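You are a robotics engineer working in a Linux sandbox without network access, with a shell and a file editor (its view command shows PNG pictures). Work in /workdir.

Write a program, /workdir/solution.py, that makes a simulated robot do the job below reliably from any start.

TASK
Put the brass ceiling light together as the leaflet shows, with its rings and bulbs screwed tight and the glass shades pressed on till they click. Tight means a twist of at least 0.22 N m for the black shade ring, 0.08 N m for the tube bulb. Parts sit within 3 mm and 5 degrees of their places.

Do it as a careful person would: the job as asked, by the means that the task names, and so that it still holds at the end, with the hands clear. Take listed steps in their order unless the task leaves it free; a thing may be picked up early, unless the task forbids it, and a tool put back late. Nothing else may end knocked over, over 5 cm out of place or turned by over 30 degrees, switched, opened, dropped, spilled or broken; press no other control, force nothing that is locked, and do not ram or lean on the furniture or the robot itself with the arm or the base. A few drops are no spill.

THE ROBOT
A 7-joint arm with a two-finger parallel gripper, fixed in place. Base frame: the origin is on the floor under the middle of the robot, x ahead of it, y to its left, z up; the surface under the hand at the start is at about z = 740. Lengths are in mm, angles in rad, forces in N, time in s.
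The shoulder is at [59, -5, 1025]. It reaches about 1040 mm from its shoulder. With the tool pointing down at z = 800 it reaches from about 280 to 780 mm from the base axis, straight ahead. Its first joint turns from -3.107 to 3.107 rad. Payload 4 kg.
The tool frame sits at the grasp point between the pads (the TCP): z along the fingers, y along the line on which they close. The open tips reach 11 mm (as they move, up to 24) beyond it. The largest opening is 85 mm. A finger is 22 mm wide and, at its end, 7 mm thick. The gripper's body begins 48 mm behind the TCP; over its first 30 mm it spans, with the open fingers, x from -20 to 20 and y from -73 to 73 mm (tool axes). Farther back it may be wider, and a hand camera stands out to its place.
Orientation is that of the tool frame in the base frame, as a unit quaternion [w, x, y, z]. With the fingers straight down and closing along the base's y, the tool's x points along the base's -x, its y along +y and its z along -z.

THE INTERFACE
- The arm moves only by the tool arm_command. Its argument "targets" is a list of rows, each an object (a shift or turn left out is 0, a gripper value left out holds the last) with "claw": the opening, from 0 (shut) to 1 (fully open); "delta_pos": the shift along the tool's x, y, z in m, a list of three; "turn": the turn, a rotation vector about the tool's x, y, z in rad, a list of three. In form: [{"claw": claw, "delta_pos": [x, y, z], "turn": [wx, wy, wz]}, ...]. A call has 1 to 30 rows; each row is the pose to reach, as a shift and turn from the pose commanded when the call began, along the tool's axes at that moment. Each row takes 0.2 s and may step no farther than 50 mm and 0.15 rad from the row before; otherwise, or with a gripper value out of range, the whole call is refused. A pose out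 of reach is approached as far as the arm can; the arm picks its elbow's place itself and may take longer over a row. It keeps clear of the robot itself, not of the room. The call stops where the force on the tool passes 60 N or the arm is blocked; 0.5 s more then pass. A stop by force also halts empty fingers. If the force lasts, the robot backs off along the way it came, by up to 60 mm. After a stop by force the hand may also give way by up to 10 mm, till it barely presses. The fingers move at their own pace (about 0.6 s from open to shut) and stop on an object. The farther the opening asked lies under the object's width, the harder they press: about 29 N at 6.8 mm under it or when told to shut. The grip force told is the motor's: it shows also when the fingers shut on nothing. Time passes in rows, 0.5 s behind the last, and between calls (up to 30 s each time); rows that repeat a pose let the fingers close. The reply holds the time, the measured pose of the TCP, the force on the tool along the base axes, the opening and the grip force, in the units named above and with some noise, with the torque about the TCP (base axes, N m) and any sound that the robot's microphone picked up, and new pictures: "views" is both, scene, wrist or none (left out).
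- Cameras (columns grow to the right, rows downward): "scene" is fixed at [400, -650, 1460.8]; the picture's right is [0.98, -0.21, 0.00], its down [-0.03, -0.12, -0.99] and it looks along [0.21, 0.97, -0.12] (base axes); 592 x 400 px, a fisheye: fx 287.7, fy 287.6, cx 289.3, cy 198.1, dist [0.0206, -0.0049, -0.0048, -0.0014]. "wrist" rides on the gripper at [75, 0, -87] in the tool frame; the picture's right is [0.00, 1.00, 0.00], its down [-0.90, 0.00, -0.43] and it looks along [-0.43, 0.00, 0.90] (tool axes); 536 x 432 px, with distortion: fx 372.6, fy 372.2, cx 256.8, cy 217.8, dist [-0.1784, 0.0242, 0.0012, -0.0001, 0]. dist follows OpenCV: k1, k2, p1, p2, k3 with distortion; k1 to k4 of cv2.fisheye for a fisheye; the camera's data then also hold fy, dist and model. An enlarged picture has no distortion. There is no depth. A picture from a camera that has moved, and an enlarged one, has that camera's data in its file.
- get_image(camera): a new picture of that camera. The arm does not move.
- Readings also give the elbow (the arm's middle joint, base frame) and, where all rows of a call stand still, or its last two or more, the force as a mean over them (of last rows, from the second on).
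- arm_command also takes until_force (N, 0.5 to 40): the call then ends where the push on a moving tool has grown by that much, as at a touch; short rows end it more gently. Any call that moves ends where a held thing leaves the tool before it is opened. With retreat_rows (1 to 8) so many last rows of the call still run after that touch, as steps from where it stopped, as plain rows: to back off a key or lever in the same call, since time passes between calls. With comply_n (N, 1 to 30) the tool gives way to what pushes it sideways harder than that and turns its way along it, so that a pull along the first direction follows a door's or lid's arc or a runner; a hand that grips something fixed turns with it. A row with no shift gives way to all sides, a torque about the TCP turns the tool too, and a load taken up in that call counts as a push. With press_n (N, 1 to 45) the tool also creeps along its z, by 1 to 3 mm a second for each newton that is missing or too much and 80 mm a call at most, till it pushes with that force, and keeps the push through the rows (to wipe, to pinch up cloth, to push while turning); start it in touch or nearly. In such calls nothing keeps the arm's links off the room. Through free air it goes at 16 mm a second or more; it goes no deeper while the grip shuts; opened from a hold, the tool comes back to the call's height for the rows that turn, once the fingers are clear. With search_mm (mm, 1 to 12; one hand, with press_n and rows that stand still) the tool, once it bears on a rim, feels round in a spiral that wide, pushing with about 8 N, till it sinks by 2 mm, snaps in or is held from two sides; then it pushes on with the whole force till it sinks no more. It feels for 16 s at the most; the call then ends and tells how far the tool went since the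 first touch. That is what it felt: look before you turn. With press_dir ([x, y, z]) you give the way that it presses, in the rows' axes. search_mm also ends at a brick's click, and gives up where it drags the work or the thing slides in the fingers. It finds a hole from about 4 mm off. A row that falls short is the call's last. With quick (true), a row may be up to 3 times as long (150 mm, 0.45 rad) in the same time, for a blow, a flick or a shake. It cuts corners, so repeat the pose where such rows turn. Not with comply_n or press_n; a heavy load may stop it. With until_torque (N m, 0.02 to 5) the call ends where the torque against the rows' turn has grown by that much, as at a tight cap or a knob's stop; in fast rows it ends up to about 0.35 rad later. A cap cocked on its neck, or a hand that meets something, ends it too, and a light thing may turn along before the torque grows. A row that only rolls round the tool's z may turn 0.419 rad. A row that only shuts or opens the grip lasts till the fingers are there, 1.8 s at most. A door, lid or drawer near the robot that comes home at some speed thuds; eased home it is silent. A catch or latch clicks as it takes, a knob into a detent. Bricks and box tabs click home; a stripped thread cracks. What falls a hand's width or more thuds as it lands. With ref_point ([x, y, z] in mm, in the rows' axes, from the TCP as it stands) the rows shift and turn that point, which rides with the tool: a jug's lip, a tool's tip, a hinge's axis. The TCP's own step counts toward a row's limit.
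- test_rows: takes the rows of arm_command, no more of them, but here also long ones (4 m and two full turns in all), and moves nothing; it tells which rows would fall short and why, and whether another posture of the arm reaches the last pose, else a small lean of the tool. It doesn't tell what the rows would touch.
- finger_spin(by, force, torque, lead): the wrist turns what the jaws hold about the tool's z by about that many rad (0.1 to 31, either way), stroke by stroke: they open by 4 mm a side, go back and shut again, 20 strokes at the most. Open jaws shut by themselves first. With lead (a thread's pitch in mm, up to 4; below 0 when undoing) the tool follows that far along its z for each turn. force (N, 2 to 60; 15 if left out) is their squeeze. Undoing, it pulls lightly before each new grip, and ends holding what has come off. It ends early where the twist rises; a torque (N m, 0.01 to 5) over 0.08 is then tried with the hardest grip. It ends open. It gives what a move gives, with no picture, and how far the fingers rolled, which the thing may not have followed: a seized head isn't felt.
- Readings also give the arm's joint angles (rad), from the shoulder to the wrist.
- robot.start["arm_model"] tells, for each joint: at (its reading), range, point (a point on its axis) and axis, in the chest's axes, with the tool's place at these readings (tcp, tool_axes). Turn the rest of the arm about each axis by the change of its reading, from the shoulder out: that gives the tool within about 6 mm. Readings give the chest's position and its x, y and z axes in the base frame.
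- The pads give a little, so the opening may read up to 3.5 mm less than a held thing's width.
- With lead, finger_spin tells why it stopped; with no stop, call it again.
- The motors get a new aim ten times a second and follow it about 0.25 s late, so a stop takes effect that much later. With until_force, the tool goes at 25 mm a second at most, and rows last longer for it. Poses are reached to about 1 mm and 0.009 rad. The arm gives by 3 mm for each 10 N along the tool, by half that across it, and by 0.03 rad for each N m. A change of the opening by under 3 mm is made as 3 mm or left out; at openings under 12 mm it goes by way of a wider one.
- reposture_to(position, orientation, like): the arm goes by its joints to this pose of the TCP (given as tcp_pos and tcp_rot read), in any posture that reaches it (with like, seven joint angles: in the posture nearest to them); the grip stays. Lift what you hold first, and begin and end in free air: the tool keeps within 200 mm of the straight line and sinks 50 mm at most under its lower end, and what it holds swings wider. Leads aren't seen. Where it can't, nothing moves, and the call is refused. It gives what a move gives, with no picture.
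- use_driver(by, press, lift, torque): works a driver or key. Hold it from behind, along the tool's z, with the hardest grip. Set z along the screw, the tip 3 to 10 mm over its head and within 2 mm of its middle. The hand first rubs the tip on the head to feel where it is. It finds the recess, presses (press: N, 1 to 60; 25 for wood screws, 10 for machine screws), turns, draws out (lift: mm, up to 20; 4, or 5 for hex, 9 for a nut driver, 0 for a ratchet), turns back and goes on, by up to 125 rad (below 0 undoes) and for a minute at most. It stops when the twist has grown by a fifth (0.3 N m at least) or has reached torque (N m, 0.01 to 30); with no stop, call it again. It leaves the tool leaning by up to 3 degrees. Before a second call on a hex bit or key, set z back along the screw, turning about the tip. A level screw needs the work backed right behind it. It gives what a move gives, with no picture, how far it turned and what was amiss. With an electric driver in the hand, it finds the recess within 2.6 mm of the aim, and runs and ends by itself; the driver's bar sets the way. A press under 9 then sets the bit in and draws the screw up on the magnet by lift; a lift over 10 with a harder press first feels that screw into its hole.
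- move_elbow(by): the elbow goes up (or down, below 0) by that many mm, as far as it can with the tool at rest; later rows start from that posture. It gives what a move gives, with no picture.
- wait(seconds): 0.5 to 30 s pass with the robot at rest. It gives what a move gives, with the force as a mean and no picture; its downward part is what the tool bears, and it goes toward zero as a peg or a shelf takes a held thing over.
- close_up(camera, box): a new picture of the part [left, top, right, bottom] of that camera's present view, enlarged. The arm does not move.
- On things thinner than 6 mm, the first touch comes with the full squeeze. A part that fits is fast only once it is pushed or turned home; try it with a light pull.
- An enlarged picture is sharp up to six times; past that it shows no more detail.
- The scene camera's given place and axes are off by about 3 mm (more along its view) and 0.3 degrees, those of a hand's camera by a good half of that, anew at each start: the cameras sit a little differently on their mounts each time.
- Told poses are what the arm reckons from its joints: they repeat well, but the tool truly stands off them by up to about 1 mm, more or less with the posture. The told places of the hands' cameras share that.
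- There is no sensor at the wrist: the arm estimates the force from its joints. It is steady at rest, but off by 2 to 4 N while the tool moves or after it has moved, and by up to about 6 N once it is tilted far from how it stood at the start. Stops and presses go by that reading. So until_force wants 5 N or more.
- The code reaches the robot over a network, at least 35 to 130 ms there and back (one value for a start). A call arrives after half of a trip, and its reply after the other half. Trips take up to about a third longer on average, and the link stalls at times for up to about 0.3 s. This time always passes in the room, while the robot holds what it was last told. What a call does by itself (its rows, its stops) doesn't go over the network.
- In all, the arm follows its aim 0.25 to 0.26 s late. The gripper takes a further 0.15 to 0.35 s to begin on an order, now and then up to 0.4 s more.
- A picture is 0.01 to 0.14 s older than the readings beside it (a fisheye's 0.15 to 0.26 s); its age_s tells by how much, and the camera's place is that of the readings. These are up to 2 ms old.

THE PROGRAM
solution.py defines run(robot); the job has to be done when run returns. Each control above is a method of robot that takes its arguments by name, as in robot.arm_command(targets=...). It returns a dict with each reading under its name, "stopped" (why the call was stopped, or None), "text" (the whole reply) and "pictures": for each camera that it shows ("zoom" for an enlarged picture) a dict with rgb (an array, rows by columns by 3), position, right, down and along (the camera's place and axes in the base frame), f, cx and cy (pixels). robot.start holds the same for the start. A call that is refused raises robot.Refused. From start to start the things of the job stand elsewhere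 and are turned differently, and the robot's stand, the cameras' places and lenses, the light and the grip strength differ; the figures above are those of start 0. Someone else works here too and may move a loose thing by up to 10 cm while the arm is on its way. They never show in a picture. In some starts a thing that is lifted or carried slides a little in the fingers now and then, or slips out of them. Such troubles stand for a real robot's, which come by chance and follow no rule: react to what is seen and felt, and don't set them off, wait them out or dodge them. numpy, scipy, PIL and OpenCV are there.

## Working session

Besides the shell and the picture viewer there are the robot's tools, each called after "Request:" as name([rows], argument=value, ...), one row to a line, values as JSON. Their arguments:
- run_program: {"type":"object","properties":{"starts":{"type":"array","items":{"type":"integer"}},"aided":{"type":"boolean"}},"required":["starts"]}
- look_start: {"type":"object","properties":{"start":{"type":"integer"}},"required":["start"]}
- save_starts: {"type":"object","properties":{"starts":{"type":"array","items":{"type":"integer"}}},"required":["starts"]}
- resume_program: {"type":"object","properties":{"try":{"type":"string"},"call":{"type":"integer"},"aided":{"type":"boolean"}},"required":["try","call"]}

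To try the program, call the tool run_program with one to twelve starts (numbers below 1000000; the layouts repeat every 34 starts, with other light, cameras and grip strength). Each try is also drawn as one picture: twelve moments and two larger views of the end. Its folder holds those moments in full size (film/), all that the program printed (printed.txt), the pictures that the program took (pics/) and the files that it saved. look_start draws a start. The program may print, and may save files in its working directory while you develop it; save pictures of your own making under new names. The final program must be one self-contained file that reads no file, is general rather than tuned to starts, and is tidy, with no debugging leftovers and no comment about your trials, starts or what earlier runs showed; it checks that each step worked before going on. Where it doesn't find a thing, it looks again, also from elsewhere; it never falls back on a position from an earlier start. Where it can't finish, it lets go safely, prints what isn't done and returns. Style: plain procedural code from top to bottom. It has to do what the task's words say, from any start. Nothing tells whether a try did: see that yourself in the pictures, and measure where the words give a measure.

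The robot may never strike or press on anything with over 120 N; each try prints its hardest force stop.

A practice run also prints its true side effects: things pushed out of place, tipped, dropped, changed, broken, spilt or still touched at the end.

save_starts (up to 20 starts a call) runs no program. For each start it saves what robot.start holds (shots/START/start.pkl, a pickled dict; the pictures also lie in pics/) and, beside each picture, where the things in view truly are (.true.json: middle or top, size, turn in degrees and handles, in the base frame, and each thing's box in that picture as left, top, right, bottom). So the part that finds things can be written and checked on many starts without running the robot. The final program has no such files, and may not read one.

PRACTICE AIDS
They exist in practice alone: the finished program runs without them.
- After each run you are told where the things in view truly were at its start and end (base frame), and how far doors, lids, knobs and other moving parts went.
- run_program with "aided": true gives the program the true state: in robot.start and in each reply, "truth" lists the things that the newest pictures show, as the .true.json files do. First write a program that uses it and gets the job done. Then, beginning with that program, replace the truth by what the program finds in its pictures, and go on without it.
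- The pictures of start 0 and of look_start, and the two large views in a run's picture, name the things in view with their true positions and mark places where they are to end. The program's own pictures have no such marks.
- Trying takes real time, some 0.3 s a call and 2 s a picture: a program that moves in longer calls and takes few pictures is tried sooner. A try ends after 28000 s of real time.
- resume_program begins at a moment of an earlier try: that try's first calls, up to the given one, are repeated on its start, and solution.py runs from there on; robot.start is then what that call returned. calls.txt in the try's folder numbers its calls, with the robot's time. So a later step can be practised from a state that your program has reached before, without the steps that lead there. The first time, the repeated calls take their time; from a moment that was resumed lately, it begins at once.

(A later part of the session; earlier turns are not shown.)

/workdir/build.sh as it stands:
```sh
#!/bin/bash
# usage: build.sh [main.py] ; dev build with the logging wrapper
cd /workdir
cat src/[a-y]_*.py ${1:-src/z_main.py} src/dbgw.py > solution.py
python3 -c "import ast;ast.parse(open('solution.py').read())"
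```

```bash
cd /workdir; cat tmp/mock.py; cat dev.py; grep -v -E "survey/|find_bar|inspect/go" tmp/m19/log.txt | cut -c1-200 | head -220
```

```text
import pickle,sys,runpy,os,math,time,numpy as np,cv2
from scipy.spatial.transform import Rotation
os.chdir('/workdir'); sys.path.insert(0,'tmp')
from lay import things as truth
NAMES={'brass shade gallery':'gallery','black shade ring':'ring','tube bulb':'bulb','green glass shade':'shade','brass light bar':'bar','bulb rack':'rack','ceiling light leaflet':'leaflet'}
class Refused(Exception): pass
class Mock:
    Refused=Refused
    def __init__(s,n,G,faults=0):
        s.G=G; s.rng=np.random.default_rng(n); s.faults=faults
        s.start=pickle.load(open(f'/workdir/shots/{n}/start.pkl','rb')); s.pic0=s.start['pictures']['wrist']
        w,x,y,z=s.start['tcp_rot']; s.R=Rotation.from_quat([x,y,z,w]).as_matrix(); s.p=np.array(s.start['tcp_pos']); s.q=np.array(s.start['joint angles']); s.w=85.; s.t=0
        s.cam=s.R.T@(s.pic0['position']-s.p); s.ax=s.R.T@np.stack([s.pic0[k] for k in('right','down','along')],1)
        s.parts=[]; s.held=None; s.rack=s.leaf=None; H=G['heading']; UP=G['UP']
        os.chdir('/workdir')
        for t in truth(n):
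            k=NAMES.get(t['name']); c=np.array(t['centre'],float); y=math.radians(t['yaw'])
            if k=='bar': s.bar=(np.r_[c[:2],740],y)
            elif k=='rack': s.rack=(np.r_[c[:2],740],y+math.pi/2)
            elif k=='leaflet': s.leaf=(np.r_[c[:2],740],y+math.pi/2)
            elif k: 
                ly=t['tilt']>45; c[2]=740+(G['RADIUS'][k] if ly else G['LENGTH'][k]/2)
                s.parts.append({'kind':k,'c':c,'a':H(y+(math.pi/2 if k=='shade' else 0)) if ly else UP})
        if s.leaf is None: a=round(G['bearing'](s.bar[0])/.785)*.785*(n%34 in(4,7,28,31)); s.leaf=(s.bar[0]+330*H(a),a)
        s.sock=[s.bar[0]+k*115*H(s.bar[1])+78*UP for k in(-1,0,1)]
    def render(s):
        G=s.G; H=G['heading']; UP=G['UP']; v={k:s.pic0[k] for k in('f','fy','cx','cy','dist')}; v['position']=s.p+s.R@s.cam; v['axes']=s.R@s.ax
        im=np.zeros((432,536,3),np.uint8); im[:]=(165,138,100); items=[]
        def poly(P,col,al=1):
            P=np.array(P); P=np.concatenate([np.linspace(a,b,8) for a,b in zip(P,np.roll(P,1,0))]) if len(P)<9 else P
            if ((P-v['position'])@v['axes'][:,2]).min()<10: return
            h=cv2.convexHull((G['project'](v,P)*16).astype(np.int32))
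            if al==1: cv2.fillConvexPoly(im,h,col,cv2.LINE_AA,4)
            else: o=im.copy(); cv2.fillConvexPoly(o,h,col,cv2.LINE_AA,4); im[:]=o*al+im*(1-al)
        def circ(c,a,r): return c+r*H(np.arange(0,6.28,.2))@G['turn_onto'](UP,a).T
        def cyl(c,a,lo,hi,r,col,top=None,al=1):
            poly(np.r_[circ(c+lo*a,a,r),circ(c+hi*a,a,r)],col,al)
            if top: poly(circ(c+(hi if (v['position']-c)@a>0 else lo)*a,a,r),top,al)
        def box(c,y,l,w,h,col):
            P=[c+i*l*H(y)+j*w*H(y+1.5708) for i,j in((1,1),(1,-1),(-1,-1),(-1,1))]
            poly(np.concatenate([np.linspace(a,b,9) for a,b in zip(P,np.roll(P,1,0))]+[np.array(P)+h*UP]),tuple(int(x*.8) for x in col)); poly(np.array(P)+h*UP,col)
        c,y=s.leaf; f=c-96*H(y)
        for k in range(6):
          for j in range(7): poly([f+(k+a)*(144*H(y)+265*UP)/6+(j+b-3.5)*60*H(y+1.5708) for a,b in((0,0),(1.02,0),(1.02,1.02),(0,1.02))],(150,143,128))
        box(*s.bar,165,40,26,(170,130,40))
        if s.rack:
            box(*s.rack,90,28,27,(50,70,130))
            for k in(-1,0,1): poly(circ(s.rack[0]+60*k*H(s.rack[1])+27*UP,UP,9.25),(10,10,10))
        L=[{'kind':'socket','c':c,'a':UP} for c in s.sock]+s.parts
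        for t in sorted(L,key=lambda t:{'gallery':0,'socket':1,'ring':2,'bulb':3,'shade':4}[t['kind']]+10*(t is s.held)):
            c,a,k=t['c'],t['a'],t['kind']
            if k=='socket': cyl(c,a,-23 if any(p.get('on') is not None and np.allclose(s.sock[p['on']],c) for p in s.parts) else -37,-2.5,14,(40,38,36)); poly(circ(c,a,12),(65,62,58)); poly(circ(c,a,9.25),(10,10,10))
            if k=='gallery': cyl(c,a,-7.5,.5,29,(130,95,25),(180,138,42)); cyl(c,a,.5,6,24,(120,90,25),(150,112,30)); poly(circ(c+7.5*a,a,22.5),(185,142,45)); poly(circ(c+7.5*a,a,14.5),(90,72,52))
            if k=='ring':
                cyl(c,a,-6.5,6.5,21,(35,33,30),(55,52,48)); poly(circ(c+6.5*a,a,16),(110,92,66) if 'on' not in t else (25,24,22))
                if 'on' in t and c[2]<806: poly(circ(s.sock[t['on']],a,12),(65,62,58)); poly(circ(s.sock[t['on']],a,9.25),(10,10,10))
            if k=='bulb':
                if 'on' not in t: cyl(c,a,-41,-30,6.8,(120,115,110)); cyl(c,a,-30,-23,8.2,(120,115,110))
                poly(np.concatenate([circ(c+z*a,a,r) for z,r in((-23,8),(-14,12.5),(31,12.5),(36,11),(40,7.5),(42.5,2))]),(152,120,75))
            if k=='shade': cyl(c,a,-60,60,29,(70,120,85),(90,140,100),.75)
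        im=np.clip(im+s.rng.normal(0,1.5,im.shape),0,255).astype(np.uint8)
        return {**s.pic0,'rgb':im,'position':v['position'],'right':v['axes'][:,0],'down':v['axes'][:,1],'along':v['axes'][:,2]}
    def reply(s,stopped=None,text='',views=None):
        x,y,z,w=Rotation.from_matrix(s.R).as_quat(); s.t+=2
        return {'t':s.t,'tcp_pos':np.round(s.p,1).tolist(),'tcp_rot':[w,x,y,z],'joint angles':s.q.tolist(),'grip_width':round(s.w,1),'contact_force':0,'stopped':stopped,'text':text,'pictures':{'wrist':s.render()} if views else {}}
    def carry(s):
        if s.held: s.held['c']=s.p+s.R@s.hc; s.held['a']=s.R@s.ha
    def floor(s):
        G=s.G; t=s.held; k=t['kind']
        if abs(t['a'][2])<.9: return 740+G['RADIUS'][k],None
        for i,c in enumerate(s.sock):
            d=np.linalg.norm((t['c']-t['a']*G['LENGTH'][k]/2-c)[:2])
            if d<20: return (740+G['REST'][k]+G['LENGTH'][k]/2,i) if d<2.2 else (740+(78 if k!='shade' else 55)+G['LENGTH'][k]/2,None)
        return 740+G['LENGTH'][k]/2,None
    def drop(s):
        G=s.G;t=s.held; s.held=None; s.w=3.; k=t['kind']; ly=k in('bulb','shade')
        for _ in range(99):
            c=np.r_[t['c'][:2]+s.rng.normal(0,50,2),740+(G['RADIUS'][k] if ly else G['LENGTH'][k]/2)]
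            if G['distance'](c,G['obstacles']())>60: break
        t['c']=c; t['a']=G['heading'](s.rng.uniform(0,6.3)) if ly else G['UP']; print('  * dropped',k,c.round())
    def reposture_to(s,position,orientation,like):
        w,x,y,z=orientation; s.R=Rotation.from_quat([x,y,z,w]).as_matrix(); s.p=np.array(position); s.q=np.array(like); s.carry()
        if s.held and s.rng.random()<.04*s.faults: s.drop(); return s.reply('the held thing left the tool')
        if s.held and s.rng.random()<.06*s.faults: s.hc=s.hc+s.rng.normal(0,3,3)*(1,0,1); s.carry(); print('  * slid',s.held['kind'])
        return s.reply()
    def arm_command(s,targets,views=None,until_force=None,press_n=None):
        G=s.G; p0,R0=s.p,s.R; assert 1<=len(targets)<=30; text=''; stop=None
        for row in targets:
            s.p=p0+R0@np.array(row.get('delta_pos',[0,0,0]))*1000; s.R=R0@Rotation.from_rotvec(row.get('turn',[0,0,0])).as_matrix(); s.carry()
            if 'claw' in row: s.claw(row['claw']*85)
            if s.held and until_force and s.held['c'][2]<s.floor()[0]:
                s.p=s.p+(s.floor()[0]-s.held['c'][2])*G['UP']; s.carry(); stop='push'; break
        if press_n and press_n>20 and s.held and s.held['kind']=='shade': s.held['fast']=True; s.p=s.p-1.5*G['UP']*(s.held['c'][2]>849.5); s.carry(); text='heard: snap'
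        s.q=G['exact_posture'](s.p,s.R,s.q)
        if np.linalg.norm(G['forward'](s.q)[0]-s.p)>2.5: print('  ! unreachable',s.p.round(),np.linalg.norm(G['forward'](s.q)[0]-s.p).round(1))
        return s.reply(stop,text,views)
    def between(s):
        G=s.G; return min(s.parts,key=lambda t:G['distance'](s.p+s.R[:,2]*(G['tip_reach'](2*G['RADIUS'][t['kind']])-3),[G['part_solid'](t)])-.1*G['RADIUS'][t['kind']])
    def claw(s,w):
        G=s.G
        if s.held and w>s.w:
            if s.held['kind']=='shade': s.held['a']=s.held['a']*np.sign(s.held['a'][2]+1e-9)
            z,i=s.floor(); t=s.held; s.held=None
            if not t.get('fast'): t['c'][2]=z
            if i is not None: t['on']=i; t['c'][:2]=s.sock[i][:2]; t['a']=G['UP']
        if w<1:
            t=s.between()
            if G['distance'](s.p+s.R[:,2]*(G['tip_reach'](2*G['RADIUS'][t['kind']])-3),[G['part_solid'](t)])<2:
                s.held=t; s.hc=s.R.T@(t['c']-s.p)*(1,0,1); s.ha=s.R.T@t['a']; w=G['GRIP_WIDTH'][t['kind']]; s.carry()
        s.w=w
    def finger_spin(s,**k):
        G=s.G; t=s.between(); t['fast']=True; t['c'][2]=740+G['SEAT'][t['kind']]+G['LENGTH'][t['kind']]/2; s.p=s.p-7*G['UP']; return s.reply('the twist at the wrist rose to the torque asked for')
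if __name__=='__main__':
  faults=int(sys.argv[1])
  for n in map(int,sys.argv[2:]):
    os.makedirs(f'/workdir/tmp/m{n}',exist_ok=True); os.chdir(f'/workdir/tmp/m{n}')
    if os.path.exists('shots.pkl'): os.remove('shots.pkl')
    G={}; exec(compile(open('/workdir/solution.py').read(),'solution.py','exec'),G)
    m=Mock(n,G,faults); os.chdir(f'/workdir/tmp/m{n}'); t0=time.time(); G['run'](m)
    print(n,'on',sum('on' in t for t in m.parts),'fast',sum('fast' in t for t in m.parts),'calls',m.t//2,'surveys',open('log.txt').read().count('find_bar/inspect/look')//2,round(time.time()-t0),'s',flush=True)
import json,pickle,sys,glob,re,time
sys.path.insert(0,'tmp')
src=''.join(open(f).read() for f in sorted(glob.glob('src/[a-z]_*.py')))
LOG=lambda *a:None
exec(compile(src,'all_src','exec'))
np.set_printoptions(precision=2,suppress=True,linewidth=160)
def init(start):
    state['held']=None; note(start); read_arm_model(start); state.update(table=740.,camera=np.zeros(6),wood=None)
def shot(s):
    d=pickle.load(open(f'shots/{s}/start.pkl','rb')); init(d); v=make_view(d); v['rgb']=d['pictures']['wrist']['rgb']; return v
MR=np.array([[0,-.9029,-.4299],[1,0,0],[0,-.4299,.9029]])
def pic(path,width=85):
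    c=json.load(open(path+'.json'))
    for k in('position','right','down','along'): c[k]=np.array(c[k],float)
    c['rgb']=cv2.imread(path+'.png')[:,:,::-1].copy()
    A=np.stack([c['right'],c['down'],c['along']],1); state['rot']=Rotation.from_matrix(A@MR.T).as_matrix(); state['p']=c['position']-state['rot']@[75.8,0,-87]; state['width']=width
    v=make_view({'pictures':{'wrist':c}}); v['rgb']=c['rgb']; return v
def overlay(v,things,sc=1,covers=(),mask=None,dim=True):
    im=v['rgb'][:,:,::-1].copy()
    if dim: im[(v['open'] if mask is None else mask)<.5,2]+=40
    im=cv2.resize(im,None,fx=sc,fy=sc,interpolation=cv2.INTER_CUBIC)
    for t in things:
        P,_=visible_edges(v,t if isinstance(t,list) else [t],covers,mask)
        if len(P):
            for u,w in (project(v,P)+.5)*sc-.5: cv2.circle(im,(round(u),round(w)),0 if sc<2 else 1,(255,0,255),-1)
    return im
def tile(ims,cols,out='tmp/a.png'):
    ims=list(ims)
    while len(ims)%cols: ims.append(ims[0]*0)
    cv2.imwrite(out,np.vstack([np.hstack(ims[i:i+cols]) for i in range(0,len(ims),cols)]))
def records(run):
    out=[]
    with open(f'runs/{run}/shots.pkl','rb') as f:
        while True:
            try: out.append(pickle.load(f))
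            except EOFError: return out
def rview(rec,keep=False):
    if not keep: state.clear(); state.update(rec['state'])
    note(rec); pic=dict(rec['pic']); pic['rgb']=cv2.imdecode(pic['rgb'],1)
    v=make_view({'pictures':{'wrist':pic}}); v['rgb']=pic['rgb']; v['truth']=rec.get('truth',[]); v['n']=rec['n']; v['who']=rec['who']; return v
NAMES={'brass shade gallery':'gallery','black shade ring':'ring','tube bulb':'bulb','green glass shade':'shade','brass light bar':'bar','bulb rack':'rack','ceiling light leaflet':'leaflet'}
def truths(views):
    T={}
    for v in views:
        for t in v['truth']: T[(t['name'],tuple(t['centre']))]={**t,'kind':NAMES.get(t['name'],t['name']),'c':np.array(t['centre'],float)}
    return list(T.values())
   1 assemble/move t=2 p=[395.4, 233.9, 1100.0] F=0 w=85.0   ['']
   3 go/travel t=6 p=[524.0, 309.2, 1179.3] F=0 w=85.0   ['']
   5 go/travel t=10 p=[489.5, 196.3, 1129.6] F=0 w=85.0   ['']
   7 go/travel t=14 p=[439.0, -54.1, 1109.6] F=0 w=85.0   ['']
   9 go/travel t=18 p=[410.1, 165.8, 1109.6] F=0 w=85.0   ['']
  11 go/travel t=22 p=[277.7, 344.4, 1109.6] F=0 w=85.0   ['']
  13 go/travel t=26 p=[276.0, 485.8, 1100.9] F=0 w=85.0   ['']
  15 go/travel t=30 p=[459.5, 317.5, 1100.9] F=0 w=85.0   ['']
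  17 go/travel t=34 p=[551.5, 87.6, 1100.9] F=0 w=85.0   ['']
  19 go/travel t=38 p=[535.2, -159.2, 1100.9] F=0 w=85.0   ['']
  21 go/travel t=42 p=[732.9, -90.1, 1100.9] F=0 w=85.0   ['']
  23 go/travel t=46 p=[684.8, 276.1, 1100.9] F=0 w=85.0   ['']
  25 go/travel t=50 p=[464.9, 573.9, 1100.9] F=0 w=85.0   ['']
  27 go/travel t=54 p=[535.1, 222.0, 1018.0] F=0 w=85.0   ['']
  28 assemble/calibrate/inspect/look t=56 p=[535.1, 222.0, 1018.0] F=0 w=85.0 {'views': 'wrist'}  ['']
  29 go/travel t=58 p=[474.5, 193.4, 1018.1] F=0 w=85.0   ['']
  30 assemble/calibrate/inspect/look t=60 p=[474.5, 193.4, 1018.1] F=0 w=85.0 {'views': 'wrist'}  ['']
  31 go/travel t=62 p=[475.9, 190.2, 1018.1] F=0 w=85.0   ['']
  32 assemble/calibrate/inspect/look t=64 p=[475.9, 190.2, 1018.1] F=0 w=85.0 {'views': 'wrist'}  ['']
  33 go/travel t=66 p=[537.1, 217.8, 1018.0] F=0 w=85.0   ['']
  34 assemble/calibrate/inspect/look t=68 p=[537.1, 217.8, 1018.0] F=0 w=85.0 {'views': 'wrist'}  ['']
  35 take_part/pick/go_before/set_jaws t=70 p=[537.1, 217.8, 1018.0] F=0 w=78.0   ['']
  36 go/travel t=72 p=[613.8, 60.5, 862.6] F=0 w=78.0   ['']
  37 mount_three/take_part/pick/look t=74 p=[613.8, 60.5, 862.6] F=0 w=78.0 {'views': 'wrist'}  ['']
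  38 take_part/pick/go_before/set_jaws t=76 p=[613.8, 60.5, 862.6] F=0 w=78.0   ['']
  39 go/travel t=78 p=[613.8, 59.1, 862.6] F=0 w=78.0   ['']
  40 mount_three/take_part/pick/move t=80 p=[613.8, 59.0, 762.6] F=0 w=78.0 {'until_force': 8}  ['']
  41 mount_three/take_part/pick/set_jaws t=82 p=[613.8, 59.0, 762.6] F=0 w=56.3   ['']
  42 mount_three/take_part/pick/move t=84 p=[613.8, 59.0, 842.6] F=0 w=56.3   ['']
  43 travel t=86 p=[629.1, 60.6, 899.1] F=0 w=56.3   ['']
  44 travel t=88 p=[517.6, 210.6, 911.8] F=0 w=56.3   ['']
  45 go/travel t=90 p=[505.0, 204.9, 862.1] F=0 w=56.3   ['']
  46 mount_three/put_on/measure_held/look t=92 p=[505.0, 204.9, 862.1] F=0 w=56.3 {'views': 'wrist'}  ['']
held fit 0.63 {'kind': 'gallery', 'c': array([-0.39,  0.  , 14.27]), 'a': array([ 0.01, -0.  , -1.  ])} {'kind': 'gallery', 'c': array([-0.06,  0.  , 13.56]), 'a': array([ 0.,  0., -1.])}
  47 assemble/mount_three/put_on/move t=94 p=[505.0, 204.9, 862.1] F=0 w=56.3   ['']
  48 assemble/mount_three/put_on/move t=96 p=[505.0, 204.9, 862.1] F=0 w=56.3   ['']
  49 assemble/mount_three/put_on/move t=98 p=[505.1, 204.9, 802.6] F=0 w=56.3 {'until_force': 7} STOP push ['']
underside gallery 40.5 (0, 0)
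  50 mount_three/put_on/let_go/set_jaws t=100 p=[505.1, 204.9, 802.6] F=0 w=74.3   ['']
  51 put_on/let_go/withdraw/move t=102 p=[505.1, 204.9, 862.6] F=0 w=74.3   ['']
  52 go/travel t=104 p=[459.2, 194.9, 931.2] F=0 w=74.3   ['']
  53 fasten/measure_seat/inspect/look t=106 p=[459.2, 194.9, 931.2] F=0 w=74.3 {'views': 'wrist'}  ['']
seat gallery 40.5 0.53
  54 take_part/pick/go_before/set_jaws t=108 p=[459.2, 194.9, 931.2] F=0 w=78.0   ['']
  55 go/travel t=110 p=[320.6, 445.6, 862.6] F=0 w=78.0   ['']
  56 mount_three/take_part/pick/look t=112 p=[320.6, 445.6, 862.6] F=0 w=78.0 {'views': 'wrist'}  ['']
  57 take_part/pick/go_before/set_jaws t=114 p=[320.6, 445.6, 862.6] F=0 w=78.0   ['']
  58 go/travel t=116 p=[321.0, 444.0, 862.6] F=0 w=78.0   ['']
  59 mount_three/take_part/pick/move t=118 p=[320.9, 444.0, 762.6] F=0 w=78.0 {'until_force': 8}  ['']
  60 mount_three/take_part/pick/set_jaws t=120 p=[320.9, 444.0, 762.6] F=0 w=56.3   ['']
  61 mount_three/take_part/pick/move t=122 p=[320.9, 444.0, 842.6] F=0 w=56.3   ['']
  62 travel t=124 p=[328.9, 457.5, 895.0] F=0 w=56.3   ['']
  63 travel t=126 p=[525.7, 326.3, 918.4] F=0 w=56.3   ['']
  64 go/travel t=128 p=[514.7, 318.6, 862.1] F=0 w=56.3   ['']
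  65 mount_three/put_on/measure_held/look t=130 p=[514.7, 318.6, 862.1] F=0 w=56.3 {'views': 'wrist'}  ['']
held fit 0.69 {'kind': 'gallery', 'c': array([-0.43, -0.  , 14.24]), 'a': array([ 0.01,  0.  , -1.  ])} {'kind': 'gallery', 'c': array([-0.02, -0.  , 13.56]), 'a': array([ 0.,  0., -1.])}
  66 assemble/mount_three/put_on/move t=132 p=[514.7, 318.7, 862.1] F=0 w=56.3   ['']
  67 assemble/mount_three/put_on/move t=134 p=[514.7, 318.6, 862.1] F=0 w=56.3   ['']
  68 assemble/mount_three/put_on/move t=136 p=[514.7, 318.7, 802.6] F=0 w=56.3 {'until_force': 7} STOP push ['']
underside gallery 40.5 (0, 0)
  69 mount_three/put_on/let_go/set_jaws t=138 p=[514.7, 318.7, 802.6] F=0 w=74.3   ['']
  70 put_on/let_go/withdraw/move t=140 p=[514.7, 318.7, 862.6] F=0 w=74.3   ['']
  71 go/travel t=142 p=[477.2, 299.4, 932.6] F=0 w=74.3   ['']
  72 fasten/measure_seat/inspect/look t=144 p=[477.2, 299.4, 932.6] F=0 w=74.3 {'views': 'wrist'}  ['']
seat gallery 38.5 0.52
  73 take_part/pick/go_before/set_jaws t=146 p=[477.2, 299.4, 932.6] F=0 w=78.0   ['']
  74 go/travel t=148 p=[326.9, 200.2, 862.6] F=0 w=78.0   ['']
  75 mount_three/take_part/pick/look t=150 p=[326.9, 200.2, 862.6] F=0 w=78.0 {'views': 'wrist'}  ['']
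  76 take_part/pick/go_before/set_jaws t=152 p=[326.9, 200.2, 862.6] F=0 w=78.0   ['']
  77 go/travel t=154 p=[325.7, 199.1, 862.6] F=0 w=78.0   ['']
  78 mount_three/take_part/pick/move t=156 p=[325.7, 199.0, 762.6] F=0 w=78.0 {'until_force': 8}  ['']
  79 mount_three/take_part/pick/set_jaws t=158 p=[325.7, 199.0, 762.6] F=0 w=56.3   ['']
  80 mount_three/take_part/pick/move t=160 p=[325.7, 199.0, 842.6] F=0 w=56.3   ['']
  81 travel t=162 p=[338.9, 208.9, 876.7] F=0 w=56.3   ['']
  82 travel t=164 p=[507.8, 93.0, 907.2] F=0 w=56.3   ['']
  83 go/travel t=166 p=[494.1, 90.2, 862.1] F=0 w=56.3   ['']
  84 mount_three/put_on/measure_held/look t=168 p=[494.1, 90.2, 862.1] F=0 w=56.3 {'views': 'wrist'}  ['']
held fit 0.67 {'kind': 'gallery', 'c': array([-0.33, -0.  , 14.13]), 'a': array([ 0.01,  0.  , -1.  ])} {'kind': 'gallery', 'c': array([-0.06,  0.  , 13.56]), 'a': array([ 0.,  0., -1.])}
  85 assemble/mount_three/put_on/move t=170 p=[494.1, 90.1, 862.1] F=0 w=56.3   ['']
  86 assemble/mount_three/put_on/move t=172 p=[494.1, 90.2, 862.1] F=0 w=56.3   ['']
  87 assemble/mount_three/put_on/move t=174 p=[494.1, 90.1, 802.6] F=0 w=56.3 {'until_force': 7} STOP push ['']
underside gallery 40.5 (0, 0)
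  88 mount_three/put_on/let_go/set_jaws t=176 p=[494.1, 90.1, 802.6] F=0 w=74.3   ['']
  89 put_on/let_go/withdraw/move t=178 p=[494.1, 90.1, 862.6] F=0 w=74.3   ['']
  90 go/travel t=180 p=[452.0, 87.3, 932.6] F=0 w=74.3   ['']
  91 fasten/measure_seat/inspect/look t=182 p=[452.0, 87.3, 932.6] F=0 w=74.3 {'views': 'wrist'}  ['']
seat gallery 40.9 0.52
  92 take_part/pick/go_before/set_jaws t=184 p=[452.0, 87.3, 932.6] F=0 w=62.0   ['']
  93 go/travel t=186 p=[381.6, 329.5, 865.5] F=0 w=62.0   ['']
  94 mount_three/take_part/pick/look t=188 p=[381.6, 329.5, 865.5] F=0 w=62.0 {'views': 'wrist'}  ['']
  95 take_part/pick/go_before/set_jaws t=190 p=[381.6, 329.5, 865.5] F=0 w=62.0   ['']
  96 go/travel t=192 p=[381.8, 328.3, 865.5] F=0 w=62.0   ['']
  97 mount_three/take_part/pick/move t=194 p=[381.8, 328.2, 765.4] F=0 w=62.0 {'until_force': 8}  ['']
  98 mount_three/take_part/pick/set_jaws t=196 p=[381.8, 328.2, 765.4] F=0 w=42.0   ['']
  99 mount_three/take_part/pick/move t=198 p=[381.8, 328.2, 845.4] F=0 w=42.0   ['']
 100 travel t=200 p=[392.7, 339.3, 892.2] F=0 w=42.0   ['']
 101 travel t=202 p=[516.2, 209.5, 914.5] F=0 w=42.0   ['']
 102 go/travel t=204 p=[503.9, 203.9, 864.9] F=0 w=42.0   ['']
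 103 mount_three/put_on/measure_held/look t=206 p=[503.9, 203.9, 864.9] F=0 w=42.0 {'views': 'wrist'}  ['']
held fit 0.73 {'kind': 'ring', 'c': array([-0.13, -0.  , 18.02]), 'a': array([ 0.01, -0.  , -1.  ])} {'kind': 'ring', 'c': array([-0.05,  0.  , 17.36]), 'a': array([ 0.,  0., -1.])}
 104 assemble/mount_three/put_on/move t=208 p=[504.0, 203.8, 864.9] F=0 w=42.0   ['']
 105 assemble/mount_three/put_on/move t=210 p=[503.9, 203.9, 864.9] F=0 w=42.0   ['']
 106 assemble/mount_three/put_on/move t=212 p=[503.9, 203.9, 829.4] F=0 w=42.0 {'until_force': 7} STOP push ['']
underside ring 64.5 (0, 0)
 107 mount_three/put_on/let_go/set_jaws t=214 p=[503.9, 203.9, 829.4] F=0 w=60.0   ['']
 108 put_on/let_go/withdraw/move t=216 p=[503.9, 203.9, 889.4] F=0 w=60.0   ['']
 109 fasten/screw/reach_around/set_jaws t=218 p=[503.9, 203.9, 889.4] F=0 w=66.0   ['']
 110 go/travel t=220 p=[504.0, 203.9, 894.0] F=0 w=66.0   ['']
 111 fasten/screw/reach_around/move t=222 p=[503.9, 203.9, 828.9] F=0 w=66.0 {'until_force': 8}  ['']
 112 assemble/mount_three/fasten/screw t=224 p=[503.9, 203.9, 821.9] F=0 w=66.0 {'by': 31, 'force': 20, 'torque': 0.3, 'lead': 3.0} STOP the twist at the wrist rose to the torque asked for ['']
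 113 mount_three/fasten/screw/set_jaws t=226 p=[503.9, 203.9, 821.9] F=0 w=66.0   ['']
 114 mount_three/fasten/screw/move t=228 p=[504.0, 203.9, 894.0] F=0 w=66.0   ['']
 115 go/travel t=230 p=[539.6, 220.3, 945.5] F=0 w=66.0   ['']
 116 fasten/measure_seat/inspect/look t=232 p=[539.6, 220.3, 945.5] F=0 w=66.0 {'views': 'wrist'}  ['']
seat ring 54.8 0.78
 117 take_part/pick/go_before/set_jaws t=234 p=[539.6, 220.3, 945.5] F=0 w=62.0   ['']
 118 go/travel t=236 p=[625.5, 296.2, 865.5] F=0 w=62.0   ['']
 119 mount_three/take_part/pick/look t=238 p=[625.5, 296.2, 865.5] F=0 w=62.0 {'views': 'wrist'}  ['']
 120 take_part/pick/go_before/set_jaws t=240 p=[625.5, 296.2, 865.5] F=0 w=62.0   ['']
 121 go/travel t=242 p=[625.6, 296.5, 865.5] F=0 w=62.0   ['']
 122 mount_three/take_part/pick/move t=244 p=[625.7, 296.5, 765.4] F=0 w=62.0 {'until_force': 8}  ['']
 123 mount_three/take_part/pick/set_jaws t=246 p=[625.7, 296.5, 765.4] F=0 w=42.0   ['']
 124 mount_three/take_part/pick/move t=248 p=[625.7, 296.5, 845.4] F=0 w=42.0   ['']
 125 travel t=250 p=[638.7, 303.3, 910.1] F=0 w=42.0   ['']
 126 travel t=252 p=[526.9, 327.3, 921.3] F=0 w=42.0   ['']
 127 go/travel t=254 p=[516.1, 319.8, 864.9] F=0 w=42.0   ['']
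 128 mount_three/put_on/measure_held/look t=256 p=[516.1, 319.8, 864.9] F=0 w=42.0 {'views': 'wrist'}  ['']
held fit 0.73 {'kind': 'ring', 'c': array([-0.26, -0.  , 18.09]), 'a': array([ 0.01,  0.  , -1.  ])} {'kind': 'ring', 'c': array([-0.04, -0.  , 17.36]), 'a': array([ 0.,  0., -1.])}
 129 assemble/mount_three/put_on/move t=258 p=[516.0, 319.7, 864.9] F=0 w=42.0   ['']
 130 assemble/mount_three/put_on/move t=260 p=[516.1, 319.8, 864.9] F=0 w=42.0   ['']
 131 assemble/mount_three/put_on/move t=262 p=[516.0, 319.8, 829.4] F=0 w=42.0 {'until_force': 7} STOP push ['']
underside ring 64.5 (0, 0)
 132 mount_three/put_on/let_go/set_jaws t=264 p=[516.0, 319.8, 829.4] F=0 w=60.0   ['']
 133 put_on/let_go/withdraw/move t=266 p=[516.0, 319.8, 889.4] F=0 w=60.0   ['']
 134 fasten/screw/reach_around/set_jaws t=268 p=[516.0, 319.8, 889.4] F=0 w=66.0   ['']
 135 go/travel t=270 p=[516.0, 319.7, 894.0] F=0 w=66.0   ['']
 136 fasten/screw/reach_around/move t=272 p=[516.0, 319.8, 828.9] F=0 w=66.0 {'until_force': 8}  ['']
 137 assemble/mount_three/fasten/screw t=274 p=[516.0, 319.8, 821.9] F=0 w=66.0 {'by': 31, 'force': 20, 'torque': 0.3, 'lead': 3.0} STOP the twist at the wrist rose to the torque asked for ['']
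 138 mount_three/fasten/screw/set_jaws t=276 p=[516.0, 319.8, 821.9] F=0 w=66.0   ['']
 139 mount_three/fasten/screw/move t=278 p=[516.1, 319.7, 894.0] F=0 w=66.0   ['']
 140 go/travel t=280 p=[527.3, 327.6, 950.1] F=0 w=66.0   ['']
 141 fasten/measure_seat/inspect/look t=282 p=[527.3, 327.6, 950.1] F=0 w=66.0 {'views': 'wrist'}  ['']
seat ring 55.3 0.77
 142 take_part/pick/go_before/set_jaws t=284 p=[527.3, 327.6, 950.1] F=0 w=62.0   ['']
 143 travel t=286 p=[511.9, 161.8, 906.7] F=0 w=62.0   ['']
 144 travel t=288 p=[397.4, 26.0, 865.5] F=0 w=62.0   ['']
 145 mount_three/take_part/pick/look t=290 p=[397.4, 26.0, 865.5] F=0 w=62.0 {'views': 'wrist'}  ['']
 146 take_part/pick/go_before/set_jaws t=292 p=[397.4, 26.0, 865.5] F=0 w=62.0   ['']
 147 go/travel t=294 p=[397.6, 26.7, 865.5] F=0 w=62.0   ['']
 148 mount_three/take_part/pick/move t=296 p=[397.5, 26.7, 765.4] F=0 w=62.0 {'until_force': 8}  ['']
 149 mount_three/take_part/pick/set_jaws t=298 p=[397.5, 26.7, 765.4] F=0 w=42.0   ['']
 150 mount_three/take_part/pick/move t=300 p=[397.5, 26.7, 845.4] F=0 w=42.0   ['']
 151 travel t=302 p=[413.7, 28.0, 880.1] F=0 w=42.0   ['']
 152 travel t=304 p=[509.6, 94.1, 910.2] F=0 w=42.0   ['']
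 153 go/travel t=306 p=[496.1, 91.4, 864.9] F=0 w=42.0   ['']
 154 mount_three/put_on/measure_held/look t=308 p=[496.1, 91.4, 864.9] F=0 w=42.0 {'views': 'wrist'}  ['']
held fit 0.72 {'kind': 'ring', 'c': array([-0.21,  0.  , 18.  ]), 'a': array([ 0.01,  0.  , -1.  ])} {'kind': 'ring', 'c': array([ 0.06,  0.  , 17.36]), 'a': array([ 0.,  0., -1.])}
 155 assemble/mount_three/put_on/move t=310 p=[496.1, 91.3, 864.9] F=0 w=42.0   ['']
 156 assemble/mount_three/put_on/move t=312 p=[496.2, 91.4, 864.9] F=0 w=42.0   ['']
 157 assemble/mount_three/put_on/move t=314 p=[496.1, 91.4, 829.4] F=0 w=42.0 {'until_force': 7} STOP push ['']
underside ring 64.5 (0, 0)
 158 mount_three/put_on/let_go/set_jaws t=316 p=[496.1, 91.4, 829.4] F=0 w=60.0   ['']
 159 put_on/let_go/withdraw/move t=318 p=[496.1, 91.4, 889.4] F=0 w=60.0   ['']
 160 fasten/screw/reach_around/set_jaws t=320 p=[496.1, 91.4, 889.4] F=0 w=66.0   ['']
 161 go/travel t=322 p=[496.2, 91.4, 894.0] F=0 w=66.0   ['']
 162 fasten/screw/reach_around/move t=324 p=[496.1, 91.4, 828.9] F=0 w=66.0 {'until_force': 8}  ['']
 163 assemble/mount_three/fasten/screw t=326 p=[496.1, 91.4, 821.9] F=0 w=66.0 {'by': 31, 'force': 20, 'torque': 0.3, 'lead': 3.0} STOP the twist at the wrist rose to the torque asked for ['']
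 164 mount_three/fasten/screw/set_jaws t=328 p=[496.1, 91.4, 821.9] F=0 w=66.0   ['']
 165 mount_three/fasten/screw/move t=330 p=[496.2, 91.4, 894.0] F=0 w=66.0   ['']
 166 go/travel t=332 p=[534.5, 99.5, 945.5] F=0 w=66.0   ['']
 167 fasten/measure_seat/inspect/look t=334 p=[534.5, 99.5, 945.5] F=0 w=66.0 {'views': 'wrist'}  ['']
seat ring 54.7 0.76
 168 take_part/pick/go_before/set_jaws t=336 p=[534.5, 99.5, 945.5] F=0 w=45.0   ['']
 169 go/travel t=338 p=[574.9, 392.6, 862.9] F=0 w=45.0   ['']
 170 mount_three/take_part/pick/look t=340 p=[574.9, 392.6, 862.9] F=0 w=45.0 {'views': 'wrist'}  ['']
 171 take_part/pick/go_before/set_jaws t=342 p=[574.9, 392.6, 862.9] F=0 w=45.0   ['']
 172 go/travel t=344 p=[575.0, 392.5, 862.9] F=0 w=45.0   ['']
 173 mount_three/take_part/pick/move t=346 p=[606.2, 378.6, 769.0] F=0 w=45.0 {'until_force': 8}  ['']
 174 mount_three/take_part/pick/set_jaws t=348 p=[606.2, 378.6, 769.0] F=0 w=25.0   ['']
 175 mount_three/take_part/pick/move t=350 p=[606.2, 378.6, 849.0] F=0 w=25.0   ['']
 176 travel t=352 p=[616.6, 388.3, 915.5] F=0 w=25.0   ['']
 177  t=354 p=[531.3, 264.6, 888.4] F=0 w=25.0   ['']
 178  t=356 p=[497.3, 221.9, 939.3] F=0 w=25.0   ['']
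 179 go/travel t=358 p=[492.6, 212.6, 900.2] F=0 w=25.0   ['']
 180 mount_three/put_on/measure_held/look t=360 p=[492.6, 212.6, 900.2] F=0 w=25.0 {'views': 'wrist'}  ['']
held fit 0.51 {'kind': 'bulb', 'c': array([ 9.36,  0.  , 19.98]), 'a': array([-0.96, -0.  , -0.28])} {'kind': 'bulb', 'c': array([10.34, -0.  , 20.21]), 'a': array([-0.94, -0.  , -0.34])}
 181 assemble/mount_three/put_on/move t=362 p=[492.6, 212.5, 900.1] F=0 w=25.0   ['']
 182 assemble/mount_three/put_on/move t=364 p=[492.5, 212.6, 900.1] F=0 w=25.0   ['']
 183 assemble/mount_three/put_on/move t=366 p=[492.6, 212.5, 865.2] F=0 w=25.0 {'until_force': 7} STOP push ['']
underside bulb 65.0 (0, 0)
 184 mount_three/put_on/let_go/set_jaws t=368 p=[492.6, 212.5, 865.2] F=0 w=43.0   ['']
 185 put_on/let_go/withdraw/move t=370 p=[443.8, 240.7, 885.7] F=0 w=43.0   ['']
 186 fasten/screw/reach_around/set_jaws t=372 p=[443.8, 240.7, 885.7] F=0 w=49.0   ['']
 187 travel t=374 p=[479.9, 341.5, 952.1] F=0 w=49.0   ['']
 188  t=376 p=[514.0, 244.0, 953.5] F=0 w=49.0   ['']
 189  t=378 p=[598.7, 247.2, 1075.0] F=0 w=49.0   ['']
 190 go/travel t=380 p=[506.0, 204.8, 932.5] F=0 w=49.0   ['']
 191 fasten/screw/reach_around/move t=382 p=[505.9, 204.9, 867.6] F=0 w=49.0 {'until_force': 8}  ['']
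 192 assemble/mount_three/fasten/screw t=384 p=[505.9, 204.9, 860.6] F=0 w=49.0 {'by': 31, 'force': 15, 'torque': 0.12, 'lead': 2.8} STOP the twist at the wrist rose to the torque asked for ['']
 193 mount_three/fasten/screw/set_jaws t=386 p=[505.9, 204.9, 860.6] F=0 w=49.0   ['']
 194 mount_three/fasten/screw/move t=388 p=[506.0, 204.8, 932.5] F=0 w=49.0   ['']
 195 go/travel t=390 p=[435.7, 179.8, 1046.2] F=0 w=49.0   ['']
 196 fasten/measure_seat/inspect/look t=392 p=[435.7, 179.8, 1046.2] F=0 w=49.0 {'views': 'wrist'}  ['']
seat bulb 59.7 0.61
 197 take_part/pick/go_before/set_jaws t=394 p=[435.7, 179.8, 1046.2] F=0 w=45.0   ['']
 198 travel t=396 p=[594.9, 334.8, 991.5] F=0 w=45.0   ['']
 199 travel t=398 p=[691.7, 485.1, 855.5] F=0 w=45.0   ['']
 200 mount_three/take_part/pick/look t=400 p=[691.7, 485.1, 855.5] F=0 w=45.0 {'views': 'wrist'}  ['']
 201 take_part/pick/go_before/set_jaws t=402 p=[691.7, 485.1, 855.5] F=0 w=45.0   ['']
 202 go/travel t=404 p=[691.7, 485.2, 855.5] F=0 w=45.0   ['']
 203 mount_three/take_part/pick/move t=406 p=[726.4, 521.1, 768.9] F=0 w=45.0 {'until_force': 8}  ['']
 204 mount_three/take_part/pick/set_jaws t=408 p=[726.4, 521.1, 768.9] F=0 w=25.0   ['']
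 205 mount_three/take_part/pick/move t=410 p=[726.4, 521.1, 848.9] F=0 w=25.0   ['']
 206 travel t=412 p=[737.1, 529.1, 934.3] F=0 w=25.0   ['']
 207  t=414 p=[576.9, 435.8, 862.3] F=0 w=25.0   ['']
 208  t=416 p=[508.4, 340.3, 953.7] F=0 w=25.0   ['']
 209 go/travel t=418 p=[504.0, 331.8, 903.5] F=0 w=25.0   ['']
 210 mount_three/put_on/measure_held/look t=420 p=[504.0, 331.8, 903.5] F=0 w=25.0 {'views': 'wrist'}  ['']
held fit 0.56 {'kind': 'bulb', 'c': array([ 8.8 ,  0.  , 22.78]), 'a': array([-0.9 ,  0.  , -0.43])} {'kind': 'bulb', 'c': array([ 9.58,  0.  , 23.26]), 'a': array([-0.87,  0.  , -0.5 ])}
 211 assemble/mount_three/put_on/move t=422 p=[503.1, 332.8, 901.2] F=0 w=25.0   ['']
```

```bash
cd /workdir; grep -v -E "survey/|find_bar|inspect/go|travel|^ *[0-9]+  t=" tmp/m19/log.txt | awk '$1>210 || $1+0==0' | cut -c1-130 | grep -E "look|seat|underside|let_go/set|lay_down" | tail -n +18 | head -80; ./build.sh; echo built
```

```text
 220 mount_three/put_on/let_go/set_jaws t=440 p=[501.5, 334.8, 867.0] F=0 w=43.0   ['']
 232 fasten/measure_seat/inspect/look t=464 p=[421.3, 262.8, 1030.2] F=0 w=49.0 {'views': 'wrist'}  ['']
seat bulb 58.5 0.51
 236 mount_three/take_part/pick/look t=472 p=[314.0, 515.1, 844.7] F=0 w=37.0 {'views': 'wrist'}  ['']
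 246 mount_three/put_on/measure_held/look t=492 p=[502.3, 81.3, 910.0] F=0 w=25.0 {'views': 'wrist'}  ['']
underside bulb 77.4 (0, 0)
underside bulb 77.4 (2.5, 0)
 287 mount_three/put_on/measure_held/look t=574 p=[490.2, 78.4, 907.0] F=0 w=25.0 {'views': 'wrist'}  ['']
 292 mount_three/lay_down/measure_held/look t=584 p=[490.4, 78.9, 906.2] F=0 w=25.0 {'views': 'wrist'}  ['']
 297 assemble/mount_three/lay_down/move t=594 p=[255.5, 473.9, 780.3] F=0 w=25.0 {'until_force': 7} STOP push ['']
 298 mount_three/lay_down/let_go/set_jaws t=596 p=[255.5, 473.9, 780.3] F=0 w=43.0   ['']
 299 lay_down/let_go/withdraw/move t=598 p=[246.3, 462.8, 838.5] F=0 w=43.0   ['']
 329 mount_three/take_part/pick/look t=658 p=[220.0, 460.3, 862.9] F=0 w=45.0 {'views': 'wrist'}  ['']
 377 mount_three/take_part/pick/look t=754 p=[221.8, 455.4, 862.9] F=0 w=45.0 {'views': 'wrist'}  ['']
 407 mount_three/take_part/pick/look t=814 p=[246.5, 463.1, 866.7] F=0 w=45.0 {'views': 'wrist'}  ['']
 419 mount_three/put_on/measure_held/look t=838 p=[487.3, 77.9, 897.1] F=0 w=25.0 {'views': 'wrist'}  ['']
underside bulb 79.6 (0, 0)
underside bulb 79.6 (2.5, 0)
underside bulb 79.6 (-2.5, 0)
underside bulb 79.6 (0, 2.5)
underside bulb 79.6 (0, -2.5)
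underside bulb 79.6 (5, 0)
underside bulb 79.6 (-5, 0)
underside bulb 79.6 (3, 3)
underside bulb 79.6 (-3, 3)
underside bulb 79.6 (3, -3)
underside bulb 79.6 (-3, -3)
 484 mount_three/put_on/measure_held/look t=968 p=[493.1, 79.6, 898.7] F=0 w=25.0 {'views': 'wrist'}  ['']
underside bulb 79.6 (0, 0)
underside bulb 79.6 (2.5, 0)
underside bulb 79.6 (-2.5, 0)
underside bulb 79.6 (0, 2.5)
underside bulb 79.6 (0, -2.5)
underside bulb 79.6 (5, 0)
underside bulb 79.6 (-5, 0)
underside bulb 79.6 (3, 3)
underside bulb 79.6 (-3, 3)
underside bulb 79.6 (3, -3)
underside bulb 79.6 (-3, -3)
 520 mount_three/lay_down/measure_held/look t=1040 p=[495.5, 76.1, 898.8] F=0 w=25.0 {'views': 'wrist'}  ['']
 525 assemble/mount_three/lay_down/move t=1050 p=[331.9, 397.2, 763.0] F=0 w=25.0 {'until_force': 7} STOP push ['']
 526 mount_three/lay_down/let_go/set_jaws t=1052 p=[331.9, 397.2, 763.0] F=0 w=43.0   ['']
 527 lay_down/let_go/withdraw/move t=1054 p=[307.1, 382.8, 815.7] F=0 w=43.0   ['']
 575 mount_three/take_part/pick/look t=1150 p=[321.6, 389.1, 866.7] F=0 w=45.0 {'views': 'wrist'}  ['']
 585 mount_three/put_on/measure_held/look t=1170 p=[487.4, 78.0, 897.1] F=0 w=25.0 {'views': 'wrist'}  ['']
underside bulb 77.5 (0, 0)
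underside bulb 77.5 (2.5, 0)
underside bulb 77.5 (-2.5, 0)
underside bulb 77.5 (0, 2.5)
underside bulb 77.5 (0, -2.5)
underside bulb 77.5 (5, 0)
underside bulb 66.0 (-5, 0)
 607 mount_three/put_on/let_go/set_jaws t=1214 p=[486.8, 77.0, 866.5] F=0 w=43.0   ['']
 619 fasten/measure_seat/inspect/look t=1238 p=[538.0, 99.7, 1054.9] F=0 w=49.0 {'views': 'wrist'}  ['']
seat bulb 59.2 0.59
 623 mount_three/take_part/pick/look t=1246 p=[401.9, 579.5, 867.4] F=0 w=78.0 {'views': 'wrist'}  ['']
 633 mount_three/put_on/measure_held/look t=1266 p=[502.7, 205.8, 973.3] F=0 w=57.0 {'views': 'wrist'}  ['']
underside shade 48.0 (0, 0)
 638 mount_three/put_on/let_go/set_jaws t=1276 p=[499.6, 207.0, 856.8] F=0 w=75.0   ['']
 653 fasten/measure_seat/inspect/look t=1306 p=[421.3, 183.0, 1085.5] F=0 w=85.0 {'views': 'wrist'}  ['']
seat shade 48.4 0.76
 657 mount_three/take_part/pick/look t=1314 p=[460.4, -124.5, 867.4] F=0 w=78.0 {'views': 'wrist'}  ['']
 667 mount_three/put_on/measure_held/look t=1334 p=[511.9, 322.0, 973.4] F=0 w=57.0 {'views': 'wrist'}  ['']
underside shade 53.0 (0, 0)
underside shade 48.0 (2.5, 0)
 675 mount_three/put_on/let_go/set_jaws t=1350 p=[511.4, 322.5, 857.0] F=0 w=75.0   ['']
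 690 fasten/measure_seat/inspect/look t=1380 p=[402.9, 260.4, 1067.0] F=0 w=85.0 {'views': 'wrist'}  ['']
seat shade 49.5 0.77
 694 mount_three/take_part/pick/look t=1388 p=[689.3, -105.8, 867.4] F=0 w=78.0 {'views': 'wrist'}  ['']
 703 mount_three/put_on/measure_held/look t=1406 p=[493.7, 87.6, 973.3] F=0 w=57.0 {'views': 'wrist'}  ['']
underside shade 53.1 (0, 0)
underside shade 48.1 (2.5, 0)
 711 mount_three/put_on/let_go/set_jaws t=1422 p=[493.5, 86.8, 856.9] F=0 w=75.0   ['']
 726 fasten/measure_seat/inspect/look t=1452 p=[407.6, 88.5, 1085.5] F=0 w=85.0 {'views': 'wrist'}  ['']
seat shade 47.4 0.75
built
```

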